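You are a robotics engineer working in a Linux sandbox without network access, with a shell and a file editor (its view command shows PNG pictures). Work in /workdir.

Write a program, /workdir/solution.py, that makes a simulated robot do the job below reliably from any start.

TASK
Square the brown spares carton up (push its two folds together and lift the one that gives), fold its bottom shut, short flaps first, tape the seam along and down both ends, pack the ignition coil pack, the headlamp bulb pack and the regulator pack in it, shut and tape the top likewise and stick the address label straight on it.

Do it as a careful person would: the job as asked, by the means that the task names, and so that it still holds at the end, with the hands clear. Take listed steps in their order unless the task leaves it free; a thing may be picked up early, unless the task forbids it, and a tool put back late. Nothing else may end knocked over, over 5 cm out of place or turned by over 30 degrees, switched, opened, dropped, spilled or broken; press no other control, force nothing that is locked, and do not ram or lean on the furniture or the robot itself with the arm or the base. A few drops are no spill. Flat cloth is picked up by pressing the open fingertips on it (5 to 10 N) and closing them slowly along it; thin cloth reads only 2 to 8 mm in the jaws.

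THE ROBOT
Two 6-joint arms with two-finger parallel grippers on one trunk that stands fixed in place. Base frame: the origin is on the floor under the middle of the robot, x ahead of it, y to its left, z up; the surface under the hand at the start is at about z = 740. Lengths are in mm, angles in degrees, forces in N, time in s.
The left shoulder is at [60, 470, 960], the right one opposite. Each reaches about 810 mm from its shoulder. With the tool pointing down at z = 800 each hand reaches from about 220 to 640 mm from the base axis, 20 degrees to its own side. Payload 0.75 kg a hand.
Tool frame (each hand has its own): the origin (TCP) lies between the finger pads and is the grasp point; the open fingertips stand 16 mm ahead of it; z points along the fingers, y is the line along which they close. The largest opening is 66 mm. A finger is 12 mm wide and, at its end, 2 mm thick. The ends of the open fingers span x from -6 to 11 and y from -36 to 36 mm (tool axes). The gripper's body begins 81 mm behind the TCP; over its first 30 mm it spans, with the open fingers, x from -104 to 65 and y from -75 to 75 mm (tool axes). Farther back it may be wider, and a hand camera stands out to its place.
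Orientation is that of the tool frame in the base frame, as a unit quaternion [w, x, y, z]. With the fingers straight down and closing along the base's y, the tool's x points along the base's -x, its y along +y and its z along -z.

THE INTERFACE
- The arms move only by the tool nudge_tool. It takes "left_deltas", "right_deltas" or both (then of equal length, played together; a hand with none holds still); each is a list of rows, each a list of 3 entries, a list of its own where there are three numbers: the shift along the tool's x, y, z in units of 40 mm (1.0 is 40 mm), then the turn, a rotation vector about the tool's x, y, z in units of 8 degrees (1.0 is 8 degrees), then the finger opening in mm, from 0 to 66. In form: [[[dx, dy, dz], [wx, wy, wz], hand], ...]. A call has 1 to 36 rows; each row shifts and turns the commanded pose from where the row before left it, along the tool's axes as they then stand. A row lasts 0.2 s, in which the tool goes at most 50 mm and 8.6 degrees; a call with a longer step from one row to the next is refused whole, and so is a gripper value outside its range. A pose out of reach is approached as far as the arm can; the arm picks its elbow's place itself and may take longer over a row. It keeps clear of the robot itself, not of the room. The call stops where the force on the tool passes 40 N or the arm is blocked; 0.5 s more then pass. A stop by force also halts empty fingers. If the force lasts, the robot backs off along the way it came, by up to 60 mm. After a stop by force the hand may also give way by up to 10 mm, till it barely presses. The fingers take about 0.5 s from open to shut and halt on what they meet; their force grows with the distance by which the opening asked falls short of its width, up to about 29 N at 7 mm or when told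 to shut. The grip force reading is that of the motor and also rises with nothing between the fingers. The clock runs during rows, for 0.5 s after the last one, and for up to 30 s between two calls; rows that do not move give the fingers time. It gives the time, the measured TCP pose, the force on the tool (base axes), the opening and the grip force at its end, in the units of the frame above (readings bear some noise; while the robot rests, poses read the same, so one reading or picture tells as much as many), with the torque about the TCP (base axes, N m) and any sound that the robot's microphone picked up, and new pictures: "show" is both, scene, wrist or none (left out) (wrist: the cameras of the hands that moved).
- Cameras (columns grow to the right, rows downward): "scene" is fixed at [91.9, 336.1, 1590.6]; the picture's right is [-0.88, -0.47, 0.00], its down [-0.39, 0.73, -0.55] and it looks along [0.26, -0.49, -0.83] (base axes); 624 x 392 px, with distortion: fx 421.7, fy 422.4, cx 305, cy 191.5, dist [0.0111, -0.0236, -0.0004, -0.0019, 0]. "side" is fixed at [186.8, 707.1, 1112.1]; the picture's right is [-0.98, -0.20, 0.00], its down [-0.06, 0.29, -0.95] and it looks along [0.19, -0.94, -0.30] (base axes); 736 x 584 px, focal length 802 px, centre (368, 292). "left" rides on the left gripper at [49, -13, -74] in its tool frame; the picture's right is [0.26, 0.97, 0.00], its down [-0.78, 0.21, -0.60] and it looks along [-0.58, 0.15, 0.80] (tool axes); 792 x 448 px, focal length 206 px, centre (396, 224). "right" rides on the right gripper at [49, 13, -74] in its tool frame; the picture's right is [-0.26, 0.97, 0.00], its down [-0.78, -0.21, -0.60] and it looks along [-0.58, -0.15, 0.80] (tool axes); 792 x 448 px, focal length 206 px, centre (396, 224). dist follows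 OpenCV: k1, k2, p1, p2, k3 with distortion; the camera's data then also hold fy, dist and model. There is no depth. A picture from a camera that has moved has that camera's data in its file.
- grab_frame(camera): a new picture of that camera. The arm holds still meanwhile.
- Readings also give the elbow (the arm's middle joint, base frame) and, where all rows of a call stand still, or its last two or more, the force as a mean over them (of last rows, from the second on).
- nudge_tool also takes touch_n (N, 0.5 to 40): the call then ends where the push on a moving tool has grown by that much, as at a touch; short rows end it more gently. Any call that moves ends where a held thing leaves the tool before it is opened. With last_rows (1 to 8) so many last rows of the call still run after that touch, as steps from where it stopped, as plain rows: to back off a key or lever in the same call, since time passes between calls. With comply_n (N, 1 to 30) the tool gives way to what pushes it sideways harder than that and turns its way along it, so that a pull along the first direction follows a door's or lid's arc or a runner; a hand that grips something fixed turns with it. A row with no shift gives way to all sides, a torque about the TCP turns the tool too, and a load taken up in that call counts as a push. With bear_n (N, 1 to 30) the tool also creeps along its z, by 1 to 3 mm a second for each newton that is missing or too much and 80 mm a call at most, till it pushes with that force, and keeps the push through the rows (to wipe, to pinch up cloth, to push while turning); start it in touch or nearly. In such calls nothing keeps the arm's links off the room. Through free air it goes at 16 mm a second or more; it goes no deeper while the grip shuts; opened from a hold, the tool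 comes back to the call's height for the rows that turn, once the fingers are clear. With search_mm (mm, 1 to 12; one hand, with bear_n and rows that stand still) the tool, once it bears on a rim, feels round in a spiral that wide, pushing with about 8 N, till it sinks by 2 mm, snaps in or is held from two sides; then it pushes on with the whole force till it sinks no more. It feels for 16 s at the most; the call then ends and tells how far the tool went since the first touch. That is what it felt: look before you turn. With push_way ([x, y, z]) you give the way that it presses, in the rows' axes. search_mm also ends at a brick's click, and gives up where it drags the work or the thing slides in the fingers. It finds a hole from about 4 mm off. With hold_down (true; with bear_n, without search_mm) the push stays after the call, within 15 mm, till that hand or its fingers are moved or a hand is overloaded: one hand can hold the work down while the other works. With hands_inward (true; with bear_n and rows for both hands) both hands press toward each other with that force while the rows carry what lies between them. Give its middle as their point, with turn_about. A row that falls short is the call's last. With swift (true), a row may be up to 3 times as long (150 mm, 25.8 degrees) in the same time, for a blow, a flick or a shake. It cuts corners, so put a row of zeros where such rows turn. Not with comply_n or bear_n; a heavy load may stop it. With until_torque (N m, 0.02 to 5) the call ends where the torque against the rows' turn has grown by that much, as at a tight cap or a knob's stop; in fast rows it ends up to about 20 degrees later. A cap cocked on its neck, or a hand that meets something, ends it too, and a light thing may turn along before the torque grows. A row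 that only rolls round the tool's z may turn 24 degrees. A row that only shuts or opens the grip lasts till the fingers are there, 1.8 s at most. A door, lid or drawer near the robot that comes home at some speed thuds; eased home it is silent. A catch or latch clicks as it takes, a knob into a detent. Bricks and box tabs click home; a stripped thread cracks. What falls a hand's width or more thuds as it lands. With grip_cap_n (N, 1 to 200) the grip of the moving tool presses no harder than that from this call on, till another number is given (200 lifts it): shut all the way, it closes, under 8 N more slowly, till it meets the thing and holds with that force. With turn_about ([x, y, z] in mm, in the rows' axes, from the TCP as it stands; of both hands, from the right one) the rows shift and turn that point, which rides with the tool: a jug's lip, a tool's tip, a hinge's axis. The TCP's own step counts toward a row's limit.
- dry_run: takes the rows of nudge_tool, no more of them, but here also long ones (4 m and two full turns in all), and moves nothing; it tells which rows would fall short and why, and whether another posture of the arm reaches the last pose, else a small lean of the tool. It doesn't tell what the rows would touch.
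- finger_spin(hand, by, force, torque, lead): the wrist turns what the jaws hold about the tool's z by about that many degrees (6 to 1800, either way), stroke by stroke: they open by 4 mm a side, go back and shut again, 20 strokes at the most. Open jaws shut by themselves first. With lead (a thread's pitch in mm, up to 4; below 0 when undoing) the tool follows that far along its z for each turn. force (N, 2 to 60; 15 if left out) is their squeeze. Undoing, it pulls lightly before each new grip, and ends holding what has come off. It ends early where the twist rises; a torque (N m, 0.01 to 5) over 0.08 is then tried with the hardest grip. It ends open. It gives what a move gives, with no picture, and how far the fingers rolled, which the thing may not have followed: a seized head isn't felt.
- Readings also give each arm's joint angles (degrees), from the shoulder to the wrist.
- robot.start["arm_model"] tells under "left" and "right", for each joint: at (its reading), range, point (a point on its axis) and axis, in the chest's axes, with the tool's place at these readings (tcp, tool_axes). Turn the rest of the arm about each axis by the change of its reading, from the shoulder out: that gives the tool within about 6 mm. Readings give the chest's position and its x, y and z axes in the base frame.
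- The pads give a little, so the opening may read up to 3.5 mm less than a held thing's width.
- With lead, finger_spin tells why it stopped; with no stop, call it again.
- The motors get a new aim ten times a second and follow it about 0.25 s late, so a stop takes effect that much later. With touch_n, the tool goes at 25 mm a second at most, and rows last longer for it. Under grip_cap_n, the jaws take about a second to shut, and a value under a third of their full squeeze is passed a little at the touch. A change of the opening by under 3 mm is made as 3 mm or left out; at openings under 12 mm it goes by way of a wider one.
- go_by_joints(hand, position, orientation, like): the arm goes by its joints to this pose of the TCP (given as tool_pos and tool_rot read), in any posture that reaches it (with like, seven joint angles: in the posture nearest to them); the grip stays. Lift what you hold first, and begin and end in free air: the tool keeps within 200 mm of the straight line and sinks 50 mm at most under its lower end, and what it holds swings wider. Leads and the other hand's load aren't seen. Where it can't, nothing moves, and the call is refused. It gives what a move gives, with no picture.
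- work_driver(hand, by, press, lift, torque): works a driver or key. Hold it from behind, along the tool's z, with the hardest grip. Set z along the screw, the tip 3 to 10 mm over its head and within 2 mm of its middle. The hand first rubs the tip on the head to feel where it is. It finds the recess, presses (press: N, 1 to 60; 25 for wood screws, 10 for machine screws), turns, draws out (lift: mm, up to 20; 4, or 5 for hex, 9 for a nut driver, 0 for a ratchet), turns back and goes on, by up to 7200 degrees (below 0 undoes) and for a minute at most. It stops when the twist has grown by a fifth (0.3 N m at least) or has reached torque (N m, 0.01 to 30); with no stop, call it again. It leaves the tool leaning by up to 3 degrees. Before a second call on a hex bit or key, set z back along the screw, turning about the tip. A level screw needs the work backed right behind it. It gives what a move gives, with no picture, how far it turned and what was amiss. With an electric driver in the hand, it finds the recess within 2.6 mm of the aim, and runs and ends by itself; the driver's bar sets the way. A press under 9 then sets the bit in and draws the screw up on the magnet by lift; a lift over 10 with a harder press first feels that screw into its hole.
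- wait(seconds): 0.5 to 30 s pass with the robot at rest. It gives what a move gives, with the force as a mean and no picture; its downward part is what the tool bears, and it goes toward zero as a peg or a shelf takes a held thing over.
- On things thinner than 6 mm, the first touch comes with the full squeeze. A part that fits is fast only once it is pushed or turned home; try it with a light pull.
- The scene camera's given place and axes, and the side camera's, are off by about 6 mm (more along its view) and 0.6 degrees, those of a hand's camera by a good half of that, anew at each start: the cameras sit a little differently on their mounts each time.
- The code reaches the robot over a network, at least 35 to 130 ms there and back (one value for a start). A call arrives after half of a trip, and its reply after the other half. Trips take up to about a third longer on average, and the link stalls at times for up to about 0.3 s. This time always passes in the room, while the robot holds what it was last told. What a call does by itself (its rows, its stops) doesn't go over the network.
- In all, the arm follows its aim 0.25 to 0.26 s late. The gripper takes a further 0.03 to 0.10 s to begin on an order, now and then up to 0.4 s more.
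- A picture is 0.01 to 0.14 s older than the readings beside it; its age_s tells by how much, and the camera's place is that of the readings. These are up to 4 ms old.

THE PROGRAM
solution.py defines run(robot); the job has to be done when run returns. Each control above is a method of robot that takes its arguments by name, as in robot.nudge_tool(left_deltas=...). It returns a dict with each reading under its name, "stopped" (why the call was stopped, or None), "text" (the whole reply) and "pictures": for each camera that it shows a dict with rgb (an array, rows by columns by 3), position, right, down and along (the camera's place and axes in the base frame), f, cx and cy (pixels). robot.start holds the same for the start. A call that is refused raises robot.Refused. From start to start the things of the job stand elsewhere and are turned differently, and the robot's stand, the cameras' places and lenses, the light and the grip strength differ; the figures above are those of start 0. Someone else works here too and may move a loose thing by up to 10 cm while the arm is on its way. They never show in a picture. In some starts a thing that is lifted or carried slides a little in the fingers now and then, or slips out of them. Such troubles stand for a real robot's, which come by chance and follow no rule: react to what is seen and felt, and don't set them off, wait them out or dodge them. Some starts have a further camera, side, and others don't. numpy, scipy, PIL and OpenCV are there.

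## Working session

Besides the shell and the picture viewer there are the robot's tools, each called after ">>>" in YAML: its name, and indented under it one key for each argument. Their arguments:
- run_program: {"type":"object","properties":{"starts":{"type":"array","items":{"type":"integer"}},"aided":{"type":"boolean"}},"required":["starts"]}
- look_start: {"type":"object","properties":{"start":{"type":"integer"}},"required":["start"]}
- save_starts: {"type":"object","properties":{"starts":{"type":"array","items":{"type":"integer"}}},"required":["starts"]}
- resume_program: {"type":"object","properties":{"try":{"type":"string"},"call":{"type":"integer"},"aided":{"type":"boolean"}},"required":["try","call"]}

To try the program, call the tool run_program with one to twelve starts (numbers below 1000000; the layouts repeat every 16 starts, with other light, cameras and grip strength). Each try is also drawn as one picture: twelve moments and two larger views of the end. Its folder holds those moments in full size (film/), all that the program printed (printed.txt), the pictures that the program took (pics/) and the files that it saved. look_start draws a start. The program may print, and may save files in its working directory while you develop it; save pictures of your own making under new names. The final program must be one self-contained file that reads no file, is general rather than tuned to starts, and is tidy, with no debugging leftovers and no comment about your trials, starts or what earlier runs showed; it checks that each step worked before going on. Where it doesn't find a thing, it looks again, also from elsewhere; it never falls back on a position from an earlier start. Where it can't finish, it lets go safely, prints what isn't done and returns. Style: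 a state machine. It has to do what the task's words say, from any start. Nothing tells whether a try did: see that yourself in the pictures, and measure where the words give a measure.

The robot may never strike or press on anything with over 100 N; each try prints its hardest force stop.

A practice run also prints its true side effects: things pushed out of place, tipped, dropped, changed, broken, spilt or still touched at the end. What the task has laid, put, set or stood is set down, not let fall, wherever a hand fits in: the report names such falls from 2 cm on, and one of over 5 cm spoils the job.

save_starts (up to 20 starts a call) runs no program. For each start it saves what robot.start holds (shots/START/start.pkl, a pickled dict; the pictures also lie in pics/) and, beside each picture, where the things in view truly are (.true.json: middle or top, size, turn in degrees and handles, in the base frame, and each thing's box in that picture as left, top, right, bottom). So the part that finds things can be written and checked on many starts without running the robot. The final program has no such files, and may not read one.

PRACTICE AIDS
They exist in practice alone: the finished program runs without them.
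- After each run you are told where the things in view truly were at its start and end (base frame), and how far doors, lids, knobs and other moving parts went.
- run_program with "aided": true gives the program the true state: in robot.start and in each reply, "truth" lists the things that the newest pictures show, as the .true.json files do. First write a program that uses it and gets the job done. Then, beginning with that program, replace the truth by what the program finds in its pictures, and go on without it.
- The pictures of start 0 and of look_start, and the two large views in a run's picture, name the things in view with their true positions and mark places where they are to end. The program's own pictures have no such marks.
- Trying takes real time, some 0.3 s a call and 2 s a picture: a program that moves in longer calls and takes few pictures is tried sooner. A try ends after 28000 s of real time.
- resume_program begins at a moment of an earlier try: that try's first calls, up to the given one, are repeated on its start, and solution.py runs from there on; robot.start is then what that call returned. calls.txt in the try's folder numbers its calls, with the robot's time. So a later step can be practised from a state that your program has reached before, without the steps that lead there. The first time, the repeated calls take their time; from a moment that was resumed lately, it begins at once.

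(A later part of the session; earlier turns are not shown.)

```bash
cd /workdir && cat src/see.py
```

```text
TABLE=740.
CARD,BLUE,YELLOW,GREEN,WHITE,GREY,RED,TAPE=range(8)
CORNERS=np.array([[a,b,c] for a in(-1,1) for b in(-1,1) for c in(-1,1)],float)
RIMS=[(i,j) for i in range(8) for j in range(i) if np.abs(CORNERS[i]-CORNERS[j]).sum()==2]
def turn(axis,deg): return rv(unit(axis)*deg)
class Shape:
    """A set of boxes: middles, axes, half sizes and materials."""
    def __init__(s,boxes):
        s.boxes=list(boxes); s.C,s.R,s.H,s.kind=(np.array([b[i] for b in s.boxes]) for i in range(4))
    def __add__(s,o): return Shape(s.boxes+o.boxes)
    def placed(s,p,R): return Shape((p+R@c,R@r,h,k) for c,r,h,k in s.boxes)
    def points(s,box,local): return s.C[box]+np.einsum('nij,nj->ni',s.R[box],local*s.H[box])
    def corners(s): return s.points(np.repeat(np.arange(len(s.C)),8),np.tile(CORNERS,(len(s.C),1)))
    def edges(s):
        """Points along all the boxes' edges."""
        local=np.array([CORNERS[i]*(1-k)+CORNERS[j]*k for i,j in RIMS for k in np.linspace(0,1,7)])
        return s.points(np.repeat(np.arange(len(s.C)),len(local)),np.tile(local,(len(s.C),1)))
    def distance(s,points): return (np.abs(np.einsum('nbi,bij->nbj',points[:,None]-s.C,s.R))-s.H).max(2).min()
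    def cast(s,eye,rays):
        """Distance, box and face normal of what each ray meets first (box -1: nothing)."""
        o=np.einsum('bi,bij->bj',eye-s.C,s.R); d=np.einsum('ni,bij->nbj',rays,s.R); d=np.where(np.abs(d)<1e-9,1e-9,d)
        a=(-o-np.sign(d)*s.H)/d; near=a.max(2); far=((-o+np.sign(d)*s.H)/d).min(2)
        near=np.where((near<far)&(near>0),near,np.inf); box=near.argmin(1); n=np.arange(len(rays)); face=a[n,box].argmax(1)
        return near[n,box],np.where(np.isfinite(near[n,box]),box,-1),-s.R[box,:,face]*np.sign(d[n,box,face])[:,None]
def carton(wall=90,top=(0,0,0,0),bottom=(0,0,0,0)):
    """In its own axes (length, width, toward the top); flaps in the order front, back, left, right."""
    c,s=np.cos(np.radians(wall)),np.sin(np.radians(wall)); d,n=V(c,s,0),V(s,-c,0); out=[]
    for i,(mid,along,inward) in enumerate(((-75*d,X,Y),(75*d,X,-Y),(-110*X,d,n),(110*X,d,-n))):
        half,high,flap,slot=(110,50.5,75,SLOT[0]) if i<2 else (75,47,70,SLOT[1]); mid=mid-1.75*inward
        out.append((mid,np.column_stack([along,inward,Z]),V(half,1.75,high),CARD))
        for up,a in((Z,np.radians(top[i])),(-Z,np.radians(bottom[i]))):
            way=up*np.cos(a)+inward*np.sin(a)
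            out.append((mid+up*high+way*flap/2,np.column_stack([along,np.cross(way,along),way]),V(half-slot,1.75,flap/2),CARD))
    return Shape(out)
SLOT=[0,2]
PACKS={BLUE:V(125,45,42),YELLOW:V(85,45,45),GREEN:V(80,50,36)}
def block(size,kind): return Shape([(Z*size[2]/2,np.eye(3),V(*size)/2,kind)])
def disc(at,radius,half,kind,n=8):
    return Shape((V(*at),rz(np.pi*i/n),V(radius,radius*np.tan(np.pi/2/n),half),kind) for i in range(n))
ROLLER=V(102.5,-58,0); HANDLE=V(-125,-26.4,0)
GUN=(disc((0,0,0),52.6,24,TAPE)+disc((0,0,2),35.8,23,RED)+disc(ROLLER,12.8,24,TAPE,4)
     +Shape([(HANDLE,np.eye(3),V(64,10,14.3),RED),(V(69.2,-20.3,0),rz(np.radians(-63.5)),V(49,.4,24),TAPE)]))
LABEL=block((114,76,.4),WHITE); FEEDER=block((118,120,75),GREY).placed(X*26,np.eye(3)); STAND=block((400,1200,833),GREY)
def lookup(image,uv):
    uv=np.asarray(uv,np.float32)-.5; flat=uv.reshape(-1,2); pad=-len(flat)%500
    flat=np.vstack([flat,np.zeros((pad,2),np.float32)]).reshape(-1,500,2)
    out=cv2.remap(image,flat,None,cv2.INTER_LINEAR,borderMode=cv2.BORDER_CONSTANT,borderValue=np.nan)
    return out.ravel()[:out.size-pad].reshape(uv.shape[:-1])
def ramp(x,a,b): return np.clip((x-a)/(b-a),0,1)
COLOURS={CARD:(('warm',.03,.12),('warm',.45,.3)),BLUE:(('warm',-.8,-1.3),),YELLOW:(('warm',.3,.9),('green',.1,.3)),GREEN:(('green',.15,.35),('warm',-.2,-.5)),
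         RED:(('green',-.1,-.5),('warm',.1,.4)),TAPE:(('warm',.2,.7),('green',.45,.3)),WHITE:(('warm',-.08,-.22),('light',-.35,.05))}
class View:
    """One picture, with the camera's place and a map for each material."""
    def __init__(s,pic,p,R,levels=None):
        s.p,s.R=p,R; s.f=V(pic['f'],pic.get('fy',pic['f'])); s.c=V(pic['cx'],pic['cy']); s.dist=np.array(pic.get('dist',np.zeros(5)),float)
        s.rgb=pic['rgb']; soft=cv2.GaussianBlur(s.rgb.astype(np.float32),(0,0),.8); r,g,b=np.log(soft+8).transpose(2,0,1)
        s.size=V(*r.shape[::-1]); s.light=(r+g+b)/3; warm,green=r-b,g-(r+b)/2; s.levels=s.table_levels(warm,green) if levels is None else levels
        s.warm,s.green=np.float32(warm-s.levels[0]),np.float32(green-s.levels[1]); s.maps={}
        s.dark=cv2.dilate(np.float32((s.light<4.3)&(s.warm<-.2)&(s.warm>-.75)&(s.green<.15)),np.ones((3,3)))
    def table_levels(s,warm,green):
        """Warmth, greenness and brightness of the bare table."""
        uv=s.project(np.stack(np.meshgrid(np.arange(270,640,6.),np.arange(-640,380,6.),[TABLE]),-1).reshape(-1,3))
        light,warm,green=(lookup(m,uv) for m in(s.light,cv2.GaussianBlur(warm,(0,0),2),green))
        lit=light>np.nanpercentile(light,80)-.6; mid=np.percentile(warm[lit],60); lit&=(warm>mid-.2)&(warm<mid+.1)
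        return V(np.percentile(warm[lit],35),np.median(green[lit]),np.median(light[lit]))
    def colour(s,kind):
        """How well each pixel has the material's own colour."""
        channels={'warm':s.warm,'green':s.green,'light':s.light-np.float32(s.levels[2])}
        return np.prod([ramp(channels[name],a,b) for name,a,b in COLOURS[kind]],0)
    def material(s,kind,blur=0):
        """How well each pixel fits the material, its print and shading included."""
        if (kind,blur) not in s.maps:
            if blur: m=cv2.GaussianBlur(s.material(kind),(0,0),blur)
            elif kind==CARD: m=ramp(s.warm,-.03,.2)*1.3*(1-.7*ramp(s.warm,.5,.75))
            else: m=s.colour(kind)
            if kind in PACKS and not blur: m=np.maximum(m,np.maximum(ramp(s.warm,-.08,-.3),ramp(s.warm,.3,.6))*np.clip(cv2.GaussianBlur(m,(0,0),5)*6,0,.9))
            s.maps[kind,blur]=m
        return s.maps[kind,blur]
    def project(s,P,p=None,R=None):
        Q=(P-(s.p if p is None else p))@(s.R if R is None else R); z=np.maximum(Q[...,2],5); x,y=Q[...,0]/z,Q[...,1]/z
        if s.dist.any():
            k1,k2,p1,p2,k3=s.dist; r=np.minimum(x*x+y*y,1.2); k=1+r*(k1+r*(k2+r*k3))
            x,y=x*k+2*p1*x*y+p2*(r+2*x*x),y*k+p1*(r+2*y*y)+2*p2*x*y
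        return np.stack([x,y],-1)*s.f+s.c
    def rays(s,uv):
        K=np.array([[s.f[0],0,s.c[0]],[0,s.f[1],s.c[1]],[0,0,1]]); xy=cv2.undistortPoints(np.asarray(uv,float).reshape(-1,1,2),K,s.dist)[:,0]
        d=np.c_[xy,np.ones(len(xy))]@s.R.T; return d/np.linalg.norm(d,axis=1)[:,None]
    def onto(s,uv,z):
        d=s.rays(uv); return s.p+d*((z-s.p[2])/d[:,2])[:,None]
    def outline(s,shape,spacing=5):
        """Points on the edges that the picture should show; normals point out of the material."""
        box,local,step=[],[],[]
        for b in range(len(shape.C)):
            P=shape.points(np.full(8,b),CORNERS); uv=s.project(P); depth=np.maximum((P-s.p)@s.R[:,2],45)
            for i,j in RIMS:
                n=min(int(np.linalg.norm(uv[i]-uv[j])/spacing),40); t=(np.arange(n)[:,None]+.5)/max(n,1); t=t*depth[i]/(t*depth[i]+(1-t)*depth[j])
                box+=[b]*n; local+=list(CORNERS[i]*(1-t)+CORNERS[j]*t); step+=[(CORNERS[j]-CORNERS[i])*.002]*n
        box,local,step=np.array(box,int),np.reshape(local,(-1,3)),np.reshape(step,(-1,3)); P=shape.points(box,local); uv=s.project(P)
        keep=((uv>4)&(uv<s.size-4)).all(1)&((P-s.p)@s.R[:,2]>30)
        if not keep.any(): return None
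        box,local,step,P,uv=box[keep],local[keep],step[keep],P[keep],uv[keep]
        t=s.project(shape.points(box,local+step))-uv; n=t[:,::-1]*[1,-1]/np.linalg.norm(t,axis=1)[:,None]
        far=np.linalg.norm(P-s.p,axis=1); seen=shape.cast(s.p,(P-s.p)/far[:,None])[0]>far-1
        hit={k:shape.cast(s.p,s.rays(uv+n*k)) for k in(-2.5,-.15,.15,2.5)}
        mine={k:(h[1]>=0)&(shape.kind[h[1]]==shape.kind[box]) for k,h in hit.items()}
        rim=(mine[-.15]!=mine[.15])&(mine[-2.5]==mine[-.15])&(mine[2.5]==mine[.15])
        a,b=hit[-2.5],hit[2.5]; crease=mine[-2.5]&mine[2.5]&mine[.15]&mine[-.15]&(((a[2]*b[2]).sum(1)<.75)|(np.abs(np.nan_to_num(a[0],posinf=0)-np.nan_to_num(b[0],posinf=0))>40))
        n[mine[.15]&rim]*=-1; keep=seen&(rim|crease)
        return dict(box=box[keep],local=local[keep],uv=uv[keep],n=n[keep],rim=rim[keep],kind=shape.kind[box[keep]])
    def find(s,o,reach):
        """Where each of those points lies in the picture, and how clear its edge is."""
        k=np.arange(-reach-1,reach+1.1,.5); t=o['n'][:,::-1]*[1,-1]
        uv=o['uv'][:,None,None]+o['n'][:,None,None]*k[:,None,None]+t[:,None,None]*np.arange(-2,3)[:,None]
        slope=lambda m,i:(lambda v:v[:,:-4]-v[:,4:])(lookup(m,uv[i]).mean(2)); r=np.zeros((len(t),len(k)-4))
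        for kind in set(o['kind']):
            i=(o['kind']==kind)&o['rim']
            if i.any(): r[i]=np.maximum(slope(s.material(kind),i),0)+np.clip(-slope(s.light,i),0,1)*.8
        i=~o['rim']
        if i.any(): r[i]=np.minimum(np.abs(slope(s.light,i))*2.5,2)*.6
        k=k[2:-2]; r=np.nan_to_num(r); j=np.clip((r*np.exp(-.5*(k/reach)**2)).argmax(1),1,len(k)-2); n=np.arange(len(t))
        j=np.clip(j+np.stack([r[n,j-1],r[n,j],r[n,j+1]]).argmax(0)-1,1,len(k)-2)
        a,b,c=r[n,j-1],r[n,j],r[n,j+1]; at=k[j]+np.clip(.25*(a-c)/np.minimum(a-2*b+c,-1e-6),-.5,.5)
        uv=o['uv']+o['n']*at[:,None]; clear=np.clip((b-.15)/.3,0,1)*((b>=a)&(b>=c))
        inside,outside=(np.nan_to_num(lookup(s.dark,uv+o['n']*k),nan=1)>.3 for k in(-3,3))
        o['open']=~inside&~(outside&((np.abs(at)>1.6)|(clear<.5))); return uv,clear*~inside*np.where(outside,.5,1)
def solve(misfit,x,spread,mean=None,soft=.7):
    """Robust Gauss-Newton; misfit gives weights and pixel distances, spread is the prior's width."""
    x=np.array(x,float); mean=x.copy() if mean is None else mean; w,r0=misfit(x); P=np.diag(1/np.square(spread))
    J=np.column_stack([(misfit(x+d)[1]-r0)/d.sum() for d in np.diag(spread)*1e-3]); d=np.zeros(len(x))
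    for k in(4,2,1.4,1,1,1):
        u=w/(1+((r0+J@d)/(soft*k))**2); H=J.T@(J*u[:,None])+P; d=-np.linalg.solve(H,J.T@(u*r0)+P@(x-mean))
    return x+d,H,r0+J@d
def measure(view,shape,reach):
    o=view.outline(shape)
    if o is not None and len(o['uv']): o['at'],o['clear']=view.find(o,reach); return o
def offsets(view,o,shape,*camera): return ((view.project(shape.points(o['box'],o['local']),*camera)-o['at'])*o['n']).sum(1)
def fit(views,make,x,spread,reaches=(6,4,3)):
    """Settle a model's parameters on the edges, each camera giving a little; gives them, their uncertainty and the share of edges that agree."""
    n=len(x); x=mean=np.r_[x,np.zeros(6*len(views))]; spread=np.r_[spread,np.tile(WOBBLE,len(views))]; views=[copy.copy(v) for v in views]; mounts=[(v.p,v.R) for v in views]
    def camera(i,x): return mounts[i][0]+x[n+6*i:][:3],mounts[i][1]@rv(x[n+6*i+3:][:3])
    for reach in reaches:
        shape=make(x[:n])
        for i,v in enumerate(views): v.p,v.R=camera(i,x)
        found={i:o for i,v in enumerate(views) if (o:=measure(v,shape,reach))}
        if not found: return x[:n],spread[:n],0.
        w=np.concatenate([o['clear'] for o in found.values()])
        def misfit(y):
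            m=shape if (y[:n]==x[:n]).all() else make(y[:n]); return w*.5,np.concatenate([offsets(views[i],o,m,*camera(i,y)) for i,o in found.items()])
        x,H,r=solve(misfit,x,spread,mean,max(.7,reach/4))
    return x[:n],np.sqrt(np.diag(np.linalg.inv(H)))[:n],(w*(np.abs(r)<1.6)).sum()/max(sum(o['open'].sum() for o in found.values()),len(w)*.4)
WOBBLE=V(1,1,1,.2,.2,.2)
def contrast(view,shape,o,uv,margin):
    """How much more of the material lies just inside the outline than just outside, for each set of pixels."""
    total=0
    for kind in set(o['kind'][o['rim']]):
        i=o['rim']&(o['kind']==kind); m=view.material(kind,margin/2); n=o['n'][i]*margin
        total=total+np.nan_to_num(lookup(m,uv[:,i]-n)-lookup(m,uv[:,i]+n)).sum(1)
    return total+np.zeros(len(uv))
def search(views,make,x,span,step,swing,turn_step):
    """Try places and turns around x (whose first entries are x, y and yaw) and give the best."""
    g=np.arange(-(span//step),span//step+1)*step; shifts=np.stack(np.meshgrid(g,g,[0.]),-1).reshape(-1,3); best=(-1e9,x)
    for yaw in np.arange(-(swing//turn_step),swing//turn_step+1)*turn_step:
        y=np.array(x,float); y[2]+=yaw; shape=make(y); score=np.zeros(len(shifts))
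        for view in views:
            o=view.outline(shape,7)
            if o is None or not o['rim'].any(): continue
            P=shape.points(o['box'],o['local']); margin=np.clip(step*view.f[0]/norm(P.mean(0)-view.p),2.5,8)
            score+=contrast(view,shape,o,view.project(P+shifts[:,None]),round(margin))/len(P)**.5
        y[:2]+=shifts[score.argmax(),:2]
        if score.max()>best[0]: best=(score.max(),y)
    return best[1]
def upright(shape,z): return lambda x:shape.placed(V(x[0],x[1],z),rz(np.radians(x[2])))
FLAT=carton(2).placed(V(0,0,6.1),np.column_stack([X,Z,-Y]))
THINGS={'flat':upright(FLAT,TABLE),'gun':upright(GUN,TABLE+29),'label':upright(LABEL,TABLE+75),**{k:upright(block(v,k),TABLE+9) for k,v in PACKS.items()}}
BOARD=upright(block((170,200,9),CARD),TABLE)
def lying(x):
    """The carton on its front wall: that wall's middle, yaw and the angle of the end walls."""
    u=heading(x[2]); a=np.radians(x[3])
    return carton(x[3]).placed(V(x[0],x[1],TABLE+3.5)+75*(u*np.cos(a)+Z*np.sin(a)),np.column_stack([u,Z,np.cross(u,Z)]))
def patch(view,kind,size,z,area):
    """Middles of the places on the level z where a patch of that size best shows the material."""
    xs,ys=np.arange(area[0],area[1],3.),np.arange(area[2],area[3],3.); P=np.stack(np.meshgrid(xs,ys,[z]),-1)[:,:,0]
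    m=np.nan_to_num(lookup(view.colour(kind),view.project(P))); m=cv2.GaussianBlur(m,(0,0),size/9)-cv2.GaussianBlur(m,(0,0),size/3)
    return P[np.unravel_index(m.argmax(),m.shape)]
def spot(view,name,near=None):
    """Find a thing that lies on the table: x, y, yaw and the share of its edges that agree."""
    make=THINGS[name]; area=(230,720,-760,420) if near is None else (near[0]-150,near[0]+150,near[1]-150,near[1]+150)
    if name=='flat':
        x=search([view],make,V(*patch(view,CARD,250,TABLE+8,(300,600,-450,50))[:2],-90),120,12,45,5); x=search([view],make,x,16,4,5,2.5)
    elif name=='gun':
        x=search([view],make,V(*patch(view,RED,70,TABLE+54,area)[:2],0),150,10,60,6); x=search([view],make,x,12,4,6,3)
    elif name=='label':
        x=search([view],make,V(*patch(view,WHITE,90,TABLE+75,(420,680,20,320))[:2],0),36,4,60,5)
    else:
        x=search([view],make,V(*patch(view,name,60,TABLE+40,(250,560,-200,400) if near is None else area)[:2],0),32,4,90,7.5)
    x,_,share=fit([view],make,x,(8,8,6),(5,3,3)); return x,share
def nearest_turn(M): u,_,w=np.linalg.svd(M); return u@w
TIP_CORNERS=np.array([[8,-33.7,16],[8,33.7,16]])
class Rig:
    """What is known of the cameras' mounts and the joints' zeros: the scene camera, then for each arm six joints and its camera."""
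    SPREAD=np.r_[[7]*3,[.6]*3,np.tile([1,1,1,3,1.5,2,3.5,2.5,4.5,.35,.35,.35],2)]
    def __init__(s): s.fix=np.zeros(30); s.levels={}
    def zeros(s,hand,fix=None): return (s.fix if fix is None else fix)[6 if hand=='left' else 18:][:12]
    def mount(s,hand,fix=None):
        a=s.zeros(hand,fix); return CAMP[hand]+a[6:9],nearest_turn(CAMA[hand])@rv(a[9:])
    def camera(s,name,base,fix=None):
        if name=='scene': a=s.fix if fix is None else fix; return base[0]+a[:3],base[1]@rv(a[3:6])
        p,R=fk(name,base+s.zeros(name,fix)[:6]); c,C=s.mount(name,fix); return p+R@c,R@C
    def view(s,name,pic,joints=None):
        base=joints if name!='scene' else (V(*pic['position']),nearest_turn(np.column_stack([pic['right'],pic['down'],pic['along']])))
        v=View(pic,*s.camera(name,base),s.levels.get(name)); v.name,v.base=name,base; return v
    def fingertips(s,hand,views):
        """The two fingertips' corners in a hand's pictures: the fingers alone are dark in all of them."""
        bright=np.max([v.rgb.mean(2).astype(np.float32) for v in views],0); out=[]
        for side,guess in zip((-1,1),views[0].project(TIP_CORNERS,*s.mount(hand))):
            x,y=(guess-32).astype(int); w=cv2.resize(bright[y:y+64,x:x+64],None,fx=4,fy=4,interpolation=cv2.INTER_CUBIC)
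            part=cv2.connectedComponents((w<np.mean(np.percentile(w,(8,80)))).astype(np.uint8))[1]; root=part[150:,0 if side<0 else -1]
            if not root.any(): return None
            xy=np.argwhere(part==np.bincount(root[root>0]).argmax())[:,::-1]; k=xy@V(-side*.7,-1)
            out.append((xy[k>k.max()-1.5].mean(0)+.5)/4+[x,y])
        return np.array(out)
    def aim(s,view,shape):
        """Turn one hand picture's camera onto the things; true if enough of their edges agree."""
        o=view.outline(shape,8)
        if o is None or o['rim'].sum()<15: return False
        g=np.arange(-9,9.1,1.2); turns=np.stack(np.meshgrid(g,g,g),-1).reshape(-1,3); p,R=view.p,view.R
        Q=(shape.points(o['box'],o['local'])-p)@R
        scores=[contrast(view,shape,o,view.project(Q@rv(some),O,np.eye(3)),5) for some in np.split(turns,8)]; view.maps.clear(); x=np.r_[O,turns[np.argmax(scores)]]
        for reach in(11,8,5,3):
            view.p,view.R=p+x[:3],R@rv(x[3:]); o=measure(view,shape,reach)
            if o is None: return False
            x,_,r=solve(lambda x:(o['clear'],offsets(view,o,shape,p+x[:3],R@rv(x[3:]))),x,V(10,10,10,4,4,4),np.zeros(6),max(.7,reach/4))
        view.p,view.R=p+x[:3],R@rv(x[3:]); return (o['clear']*(np.abs(r)<1.6)).sum()>max(25,.4*o['open'].sum())
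    def calibrate(s,views,places):
        """Fit cameras, joint zeros and the things' places to all pictures at once."""
        names=list(places); tips={}
        def shape(x): return sum((THINGS[n](x[30+3*i:]) for i,n in enumerate(names[1:],1)),THINGS[names[0]](x[30:]))
        x=np.r_[s.fix,np.ravel([places[n] for n in names])]; mean=np.r_[np.zeros(30),x[30:]]; spread=np.r_[s.SPREAD,np.tile([25,25,5],len(names))]
        for hand in SIDE:
            own=[v for v in views if v.name==hand]
            if own and (t:=s.fingertips(hand,own)) is not None: tips[hand]=(own[0],t)
        used=[v for v in views if v.name=='scene' or s.aim(v,shape(x))]
        for turn,reach in enumerate((3,6,4,3,3)):
            found=[(v,o) for v in used if (o:=measure(v,shape(x),reach))]
            w=np.concatenate([o['clear']*(.5 if v.name=='scene' else .2) for v,o in found]+[np.ones(4)]*len(tips))
            def misfit(x):
                m=shape(x)
                return w,np.concatenate([offsets(v,o,m,*s.camera(v.name,v.base,x)) for v,o in found]+[(v.project(TIP_CORNERS,*s.mount(h,x))-t).ravel() for h,(v,t) in tips.items()])
            for soft in((8,2) if turn==0 else(max(.8,reach/4),)): x,H,r=solve(misfit,x,spread,mean,soft)
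            s.fix=x[:30]; used=views
            for v in views: v.p,v.R=s.camera(v.name,v.base)
        shares=[]
        for v,o in found: shares.append((v.name,(o['clear']*(np.abs(r[:len(o['uv'])])<1.6)).sum()/max(o['open'].sum(),30))); r=r[len(o['uv']):]
        return {n:x[30+3*i:33+3*i] for i,n in enumerate(names)},shares
```

```bash
cd /workdir && cat src/j1.py src/j2.py
```

```text
SURVEY={'left':((300,70,910,0,45,200),(430,140,920,-70,20,220),(390,0,920,-30,30,150),(440,20,910,-110,50,150),(380,260,980,-90,50,120)),
        'right':((310,-300,960,-20,35,150),(300,-310,950,50,50,210),(430,-480,910,100,30,210),(440,-440,930,110,0,130),(400,-520,940,80,50,110))}
PARKS=[V(a,-42,128,0,75,0) for a in(0,-35,35,-70,70)]+[V(a,10,90,0,5,0) for a in(-35,70)]
def hidden_share(hand,q,eye,points):
    """The share of the points that the arm hides from the eye."""
    p,R,elbow,wrist=fk(hand,q,True); k=np.linspace(0,1,7)[:,None]; rays=points-eye; rays/=norm(rays,axis=1)[:,None]
    balls=np.vstack([a+(b-a)*k for a,b in((shoulder(hand),elbow),(elbow,wrist),(wrist,p))])
    return (norm(np.cross(rays[:,None],balls-eye),axis=2)<np.r_[[45]*15,60,95,100,85,55,40]).any(1).mean()
def vantage(hand,target,far=270,tilt=40,swing=0):
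    """A pose from which the hand's camera sees the target just ahead of the fingers."""
    R=tilted(rz(np.radians(swing))@((target-shoulder(hand))*[1,1,0]),tilt)
    for more in range(0,200,20):
        p=target-R@(CAMP[hand]+(far+more)*V(-.17,0,.98))
        if margin(ik(hand,p,R))>12: break
    return p,R
class Looking:
    """Finding things with the cameras."""
    def view(s,name):
        pic=s.robot.grab_frame(camera=name)['pictures'][name]
        return s.rig.view(name,pic,None if name=='scene' else s.arms.raw(name))
    def park(s,floor):
        """Take both arms out of the scene camera's way."""
        eye=V(*s.robot.start['pictures']['scene']['position']) if s.eye is None else s.eye; s.eye=eye
        area=np.stack(np.meshgrid(np.arange(280,620,40.),np.arange(-620,320,40.),[760]),-1).reshape(-1,3)
        s.arms.play({h:s.arms.over(h,*fk(h,min(PARKS,key=lambda q:round(hidden_share(h,q,eye,area)*25))),floor,66) for h in SIDE})
    def locate(s,what,make,guesses,spread,cameras,target,floor,least=.4,wide=(110,7,36,6)):
        """Fit a model near one of the guesses; failing that search widely, then look again from elsewhere."""
        A=s.arms; home={h:A.goal[h] for h in SIDE if h in cameras and not A.load[h][0]}
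        for swing in(None,0,25) if home else(None,):
            if swing is not None: A.play({h:A.over(h,*vantage(h,target,swing=swing*SIDE[h]),floor) for h in home})
            views=[s.view(c) for c in cameras]; best=lambda starts:max((fit(views,make,search(views,make,x,15,3,6,3),spread,(8,6,4,3)) for x in starts),key=lambda f:f[2])
            found=best(guesses)
            if found[2]<least+.12:
                other=best([search(views,make,x,*wide) for x in guesses])
                if other[2]>found[2]+.05: found=other
            print('   found',s.robot.n,np.round(found[0],1).tolist(),np.round(found[1][:2],1),round(found[2],2))
            if found[2]>=least and found[1][:2].max()<3:
                if swing is not None and norm(found[0][:2]-guesses[0][:2])<25: A.play({h:A.over(h,*home[h],floor) for h in home})
                return found[0]
        raise Trouble(f'the {what} is not to be seen')
    def survey(s):
        """Look over the table from several places; find the things and calibrate cameras and joints on them."""
        s.rig.fix=np.zeros(30); s.rig.levels={}; s.arms.reset(); s.park(900); scene=s.view('scene'); views=[scene]
        for poses in zip(*SURVEY.values()):
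            s.arms.play({h:s.arms.over(h,V(*w[:3]),tilted(heading(w[3]),*w[4:]),860) for h,w in zip(SURVEY,poses)})
            views+=[s.view(h) for h in SIDE]
        s.rig.levels={c:np.median([v.levels for v in views if v.name==c],0) for c in('scene',*SIDE)}
        seen={n:spot(scene,n) for n in THINGS}; places={n:x for n,(x,share) in seen.items() if share>.45}
        if len(places)<3: raise Trouble('too few things are in sight')
        for _ in range(2):
            s.places,shares=s.rig.calibrate(views,places); places=dict(s.places)
            if len(places)==len(THINGS): break
            for n in set(THINGS)-set(places):
                x,_,share=max((fit(views,THINGS[n],spot(v,n)[0],(8,8,6)) for v in views[::1+(n=='flat')]),key=lambda f:f[2]*(f[1][:2].max()<2))
                if share<.35: raise Trouble(f'the {n} is not to be seen')
                places[n]=x
        s.arms.reset(); packs=sum((THINGS[k](s.places[k]) for k in(YELLOW,GREEN)),THINGS[BLUE](s.places[BLUE]))
        x=search([scene],BOARD,V(*packs.C.mean(0)[:2],s.places[BLUE][2]),16,4,10,5); s.places['board']=fit([scene],lambda x:BOARD(x)+packs,x,(8,8,6))[0]
        if min(np.median([a for n,a in shares if n==c]) for c in('scene',*SIDE))<.35: raise Trouble('the pictures do not agree')
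        return 'draw_near'

def left_at_fold(p,u,lean,push=None,tilt=24):
    """Waypoint at which the shut left fingertips are at p, facing along u and leaning toward the robot."""
    R=tilted(u,tilt,90)@rv(Y*-lean); return p-R@V(lean*.3,0,16),R,0,push
def right_at_fold(p,u,push=None,tilt=17):
    """Waypoint at which the inner edge of the open right hand's outer fingertip is at p, facing against u."""
    R=tilted(-u,tilt,-90); return p-R@V(0,33*np.sign(R[:,1]@u),16)-Z*min(tilt*1.15,0),R,66,push
def opening_path(left,right,u,slide,lean,force,angles):
    """Both hands' waypoints while the right fold rises; the left fold slides to keep that hand off the packs."""
    out=[],[]
    for a in angles:
        t=np.radians(a); shift=u*np.interp(a,(25,75),(0,slide)); near=left+shift; far=right+shift+u*150*(np.cos(t)-1)+Z*(150*np.sin(t)-5)
        push=capped(far-near,min(force,norm(far-near)/(52*np.sin(t))))
        out[0].append(left_at_fold(near,u,lean,push*[1,1,0]-Z,np.interp(a,(40,80),(24,43)))); out[1].append(right_at_fold(far,u,-push))
    return out
def folds(x,aside=0):
    u=heading(x[2]); c=V(x[0],x[1],TABLE); return c-u*185+np.cross(u,Z)*aside,c+u*185,u
def squaring_plan(x,things):
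    """The room that the hands have for squaring a flat carton at x, and the slide, lean and offset that give it."""
    plans=[(-50,0,0,0)]
    for lean,aside in((0,0),(20,0),(30,33)):
        left,right,u=folds(x,aside); first=[left_at_fold(left-u*10+Z*2,u,lean),right_at_fold(right+u*15+Z*2,u)]
        for slide in range(70,-1,-10):
            path=opening_path(left+u*8,right,u,slide,lean,9,range(25,96,10))[0]
            if slack('left',path)>4:
                plans.append((min(10,clearance(things,first+path)),slide,lean,aside)); break
    return max(plans,key=lambda plan:plan[0])
def upending_path(c,u,goal_x,tilt=15):
    """Poses of a hand that pinches the upper wall at its near crease and rolls the tube onto its far end."""
    h=np.cross(Z,u); edge=V(c[0],c[1],TABLE)+h*126; grip=Z*155.3-h*178; out=[]
    for k in np.linspace(0,1,20):
        T=rv(-u*90*k); t=np.radians(tilt*np.interp(k,(.7,1),(1,0)))
        out.append(tip(edge+h*(goal_x-78.5-edge[0])*min(1,k*2.2)+Z*4*np.sin(np.pi*k)+T@grip,T@frame(h*np.cos(t)-Z*np.sin(t),u)))
    return out
class Erecting:
    """From the flat carton to a tube that stands bottom up."""
    def obstacles(s): return sum((THINGS[k](s.places[k]) for k in(*PACKS,'gun')),STAND+upright(FEEDER,TABLE)(s.places['label']))
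    def find_flat(s):
        s.places['flat']=x=s.locate('carton',THINGS['flat'],[s.places['flat']],(8,8,5),('scene',*SIDE),V(*s.places['flat'][:2],TABLE),880); return x
    def draw_near(s):
        """Draw the flat carton to the nearest place where both hands have room and reach to square it."""
        x=s.places['flat']; things=s.obstacles(); best=(-99,x)
        if x[0]<445 and squaring_plan(x,things)[0]>=7: return 'square'
        for goal in sorted((V(a,x[1]+b,x[2]) for a in range(365,440,10) for b in range(-110,111,10)),key=lambda g:norm(g-x)):
            room=squaring_plan(goal,things)[0]
            if room>7: room=np.mean([squaring_plan(goal+d,things)[0] for d in(X*6,-X*6,Y*6,-Y*6)])
            if room>best[0]: best=room,goal
            if room>9: break
        goal=best[1]; print('goal',goal,best[0])
        def press(x,up,push=O): return tip(V(x[0],x[1],TABLE+9+up),tilted(heading(x[2]+90),0))+(66,push)
        s.arms.play({'left':s.arms.over('left',*vantage('left',V(*x[:2],TABLE),400),880),'right':s.arms.over('right',*press(x,110)[:2],850,66)})
        seen=s.find_flat()
        if norm(seen[:2]-x[:2])>25: return 'draw_near'
        way=unit((goal-seen)*[1,1,0]); goal[2]=seen[2]; end=goal+way*min(8,norm(goal-seen)*.1)
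        s.arms.path('right',[press(seen,15)]); s.arms.path('right',[press(seen,0,-Z*9)],4,free=())
        s.arms.path('right',[press(seen,0,way*3-Z*9),press(end,0),press(end,0,-Z*4),press(end,10),press(end,110)],10,3,free=()); s.tell()
        s.places['flat']=goal; return 'square'
    def square(s):
        """Push the two folds together, lift the right one, and bend the creases far enough for the tube to stay square."""
        A=s.arms; x=s.places['flat']; things=s.obstacles(); _,slide,lean,aside=squaring_plan(x,things); left,right,u=folds(x,aside)
        L=lambda p,push=O:left_at_fold(p,u,lean,push); R=lambda p,push=O:right_at_fold(p,u,push)
        A.play({'left':A.over('left',*L(left-u*20+Z*130)[:2],850,66),'right':A.over('right',*R(right+u*15+Z*130)[:2],850,66)})
        seen=s.find_flat(); room,slide,lean,aside=squaring_plan(seen,things); left,right,u=folds(seen,aside); print('plan',room,slide,lean,aside)
        if norm(seen[:2]-x[:2])>25 or room<1: return 'draw_near'
        left-=u*10; right+=u*15
        A.grip('left',0); A.both([L(left+Z*60)],[R(right+Z*60)]); A.both([L(left+Z*14)],[R(right+Z*14)],15)
        A.both([L(left+Z*2,-Z*5)],[R(right+Z*2,-Z*5)],3,free=()); s.tell()
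        if max(A.error(h)[2] for h in SIDE)>5: raise Trouble('the fingertips do not get down beside the folds')
        left+=Z*(A.error('left')[2]+3)+u*10; right+=Z*(A.error('right')[2]+(9.5,7.5,11)[s.failures['square']%3])-u*15
        A.approach(4,left=[L(left-u*10),L(left-u*7)],right=[R(right+u*15),R(right+u*8)]); s.tell()
        A.both([L(left+u*2),L(left,u*6-Z*1.5)],[R(right-u*2),R(right,-u*6)],3,free=()); s.tell()
        span=lambda:norm(A.goal['right'][0]-R(O)[0]+A.error('right')-left-A.error('left')); flat=span(); raised=right-u*14+Z*58
        if flat<358: raise Trouble('the fingertips missed a fold')
        for force in(14,17,20,23,26):
            A.both([L(left,u*force-Z)],[R(raised,-unit(raised-left)*force)],4,free=()); print('gave',force,flat,flat-span())
            if flat-span()>5: break
        if not 5<flat-span()<30: raise Trouble('the carton does not give')
        s.tell()
        A.both(*opening_path(left,right,u,slide,lean,force,np.linspace(28,93,28)),free=()); s.tell()
        hinge=right-Z*5+u*(slide-150); c=hinge-u*110
        def bend(a,share):
            t=np.radians(a); p=hinge+150*(u*np.cos(t)+Z*np.sin(t)); tilt=np.interp(a,(94,108,120),(17,1,-10)) if share==1 else -10
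            return right_at_fold(p+Z*(tilt<1)*2,u,unit(hinge-u*(50+(a-94)*1.8)-p)*9*share,tilt)
        A.both([(None,None,None,O)],[bend(94,1)],free=()); p=A.goal['left'][0]
        A.path('left',[(p-u*6+Z*12,),(p-u*60+Z*160,),vantage('left',c+Z*75,400)+(66,)],free=()); s.tell()
        A.path('right',[bend(a,1) for a in np.linspace(94,137,18)],free=()); s.tell()
        A.path('right',[bend(a,.3) for a in np.linspace(137,92,14)]+[right_at_fold(hinge+u*20+Z*up,u,O,-10) for up in(165,230)],free=()); s.tell()
        s.places['tube']=V(c[0],c[1],seen[2],83); return 'upend'
    def find_tube(s):
        x=s.places['tube']; s.places['tube']=x=s.locate('carton',lying,[x],(8,8,5,8),('scene',*SIDE),V(x[0],x[1],820),930); return x
    def upend(s):
        """Pinch the upper wall through its near flap and roll the tube onto its far end, so that the bottom is up."""
        A=s.arms; h='right'; middle=lambda x:lying(x).C[3]
        x=s.places['tube']; p,R=upending_path(middle(x),heading(x[2]),400)[0]
        A.play({h:A.over(h,p-R[:,2]*120+Z*110,R,930,66)}); seen=s.find_tube()
        if norm(seen[:2]-x[:2])>25: return 'upend'
        u=heading(seen[2]); away=np.cross(Z,u); c=middle(seen); path=upending_path(c,u,400); p,R=path[0]
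        A.path(h,[(p-R[:,2]*110,R,50)]); A.path(h,[(p-away*100+Z*6,)]); A.path(h,[(p,)],15); A.grip(h,0,20); s.tell()
        if not 1.5<A.opening(h)<8: raise Trouble('the wall is not in the fingers')
        A.play({h:path},()); A.path(h,[(A.pose(h)[0]+Z*2,)],free=()); s.tell()
        c=A.pose(h)[0]-away*76.8; s.places['box']=V(c[0],c[1],seen[2],seen[3],0,0,0,0); s.end='bottom'; s.then='short_flaps'; return 'place_box'
```

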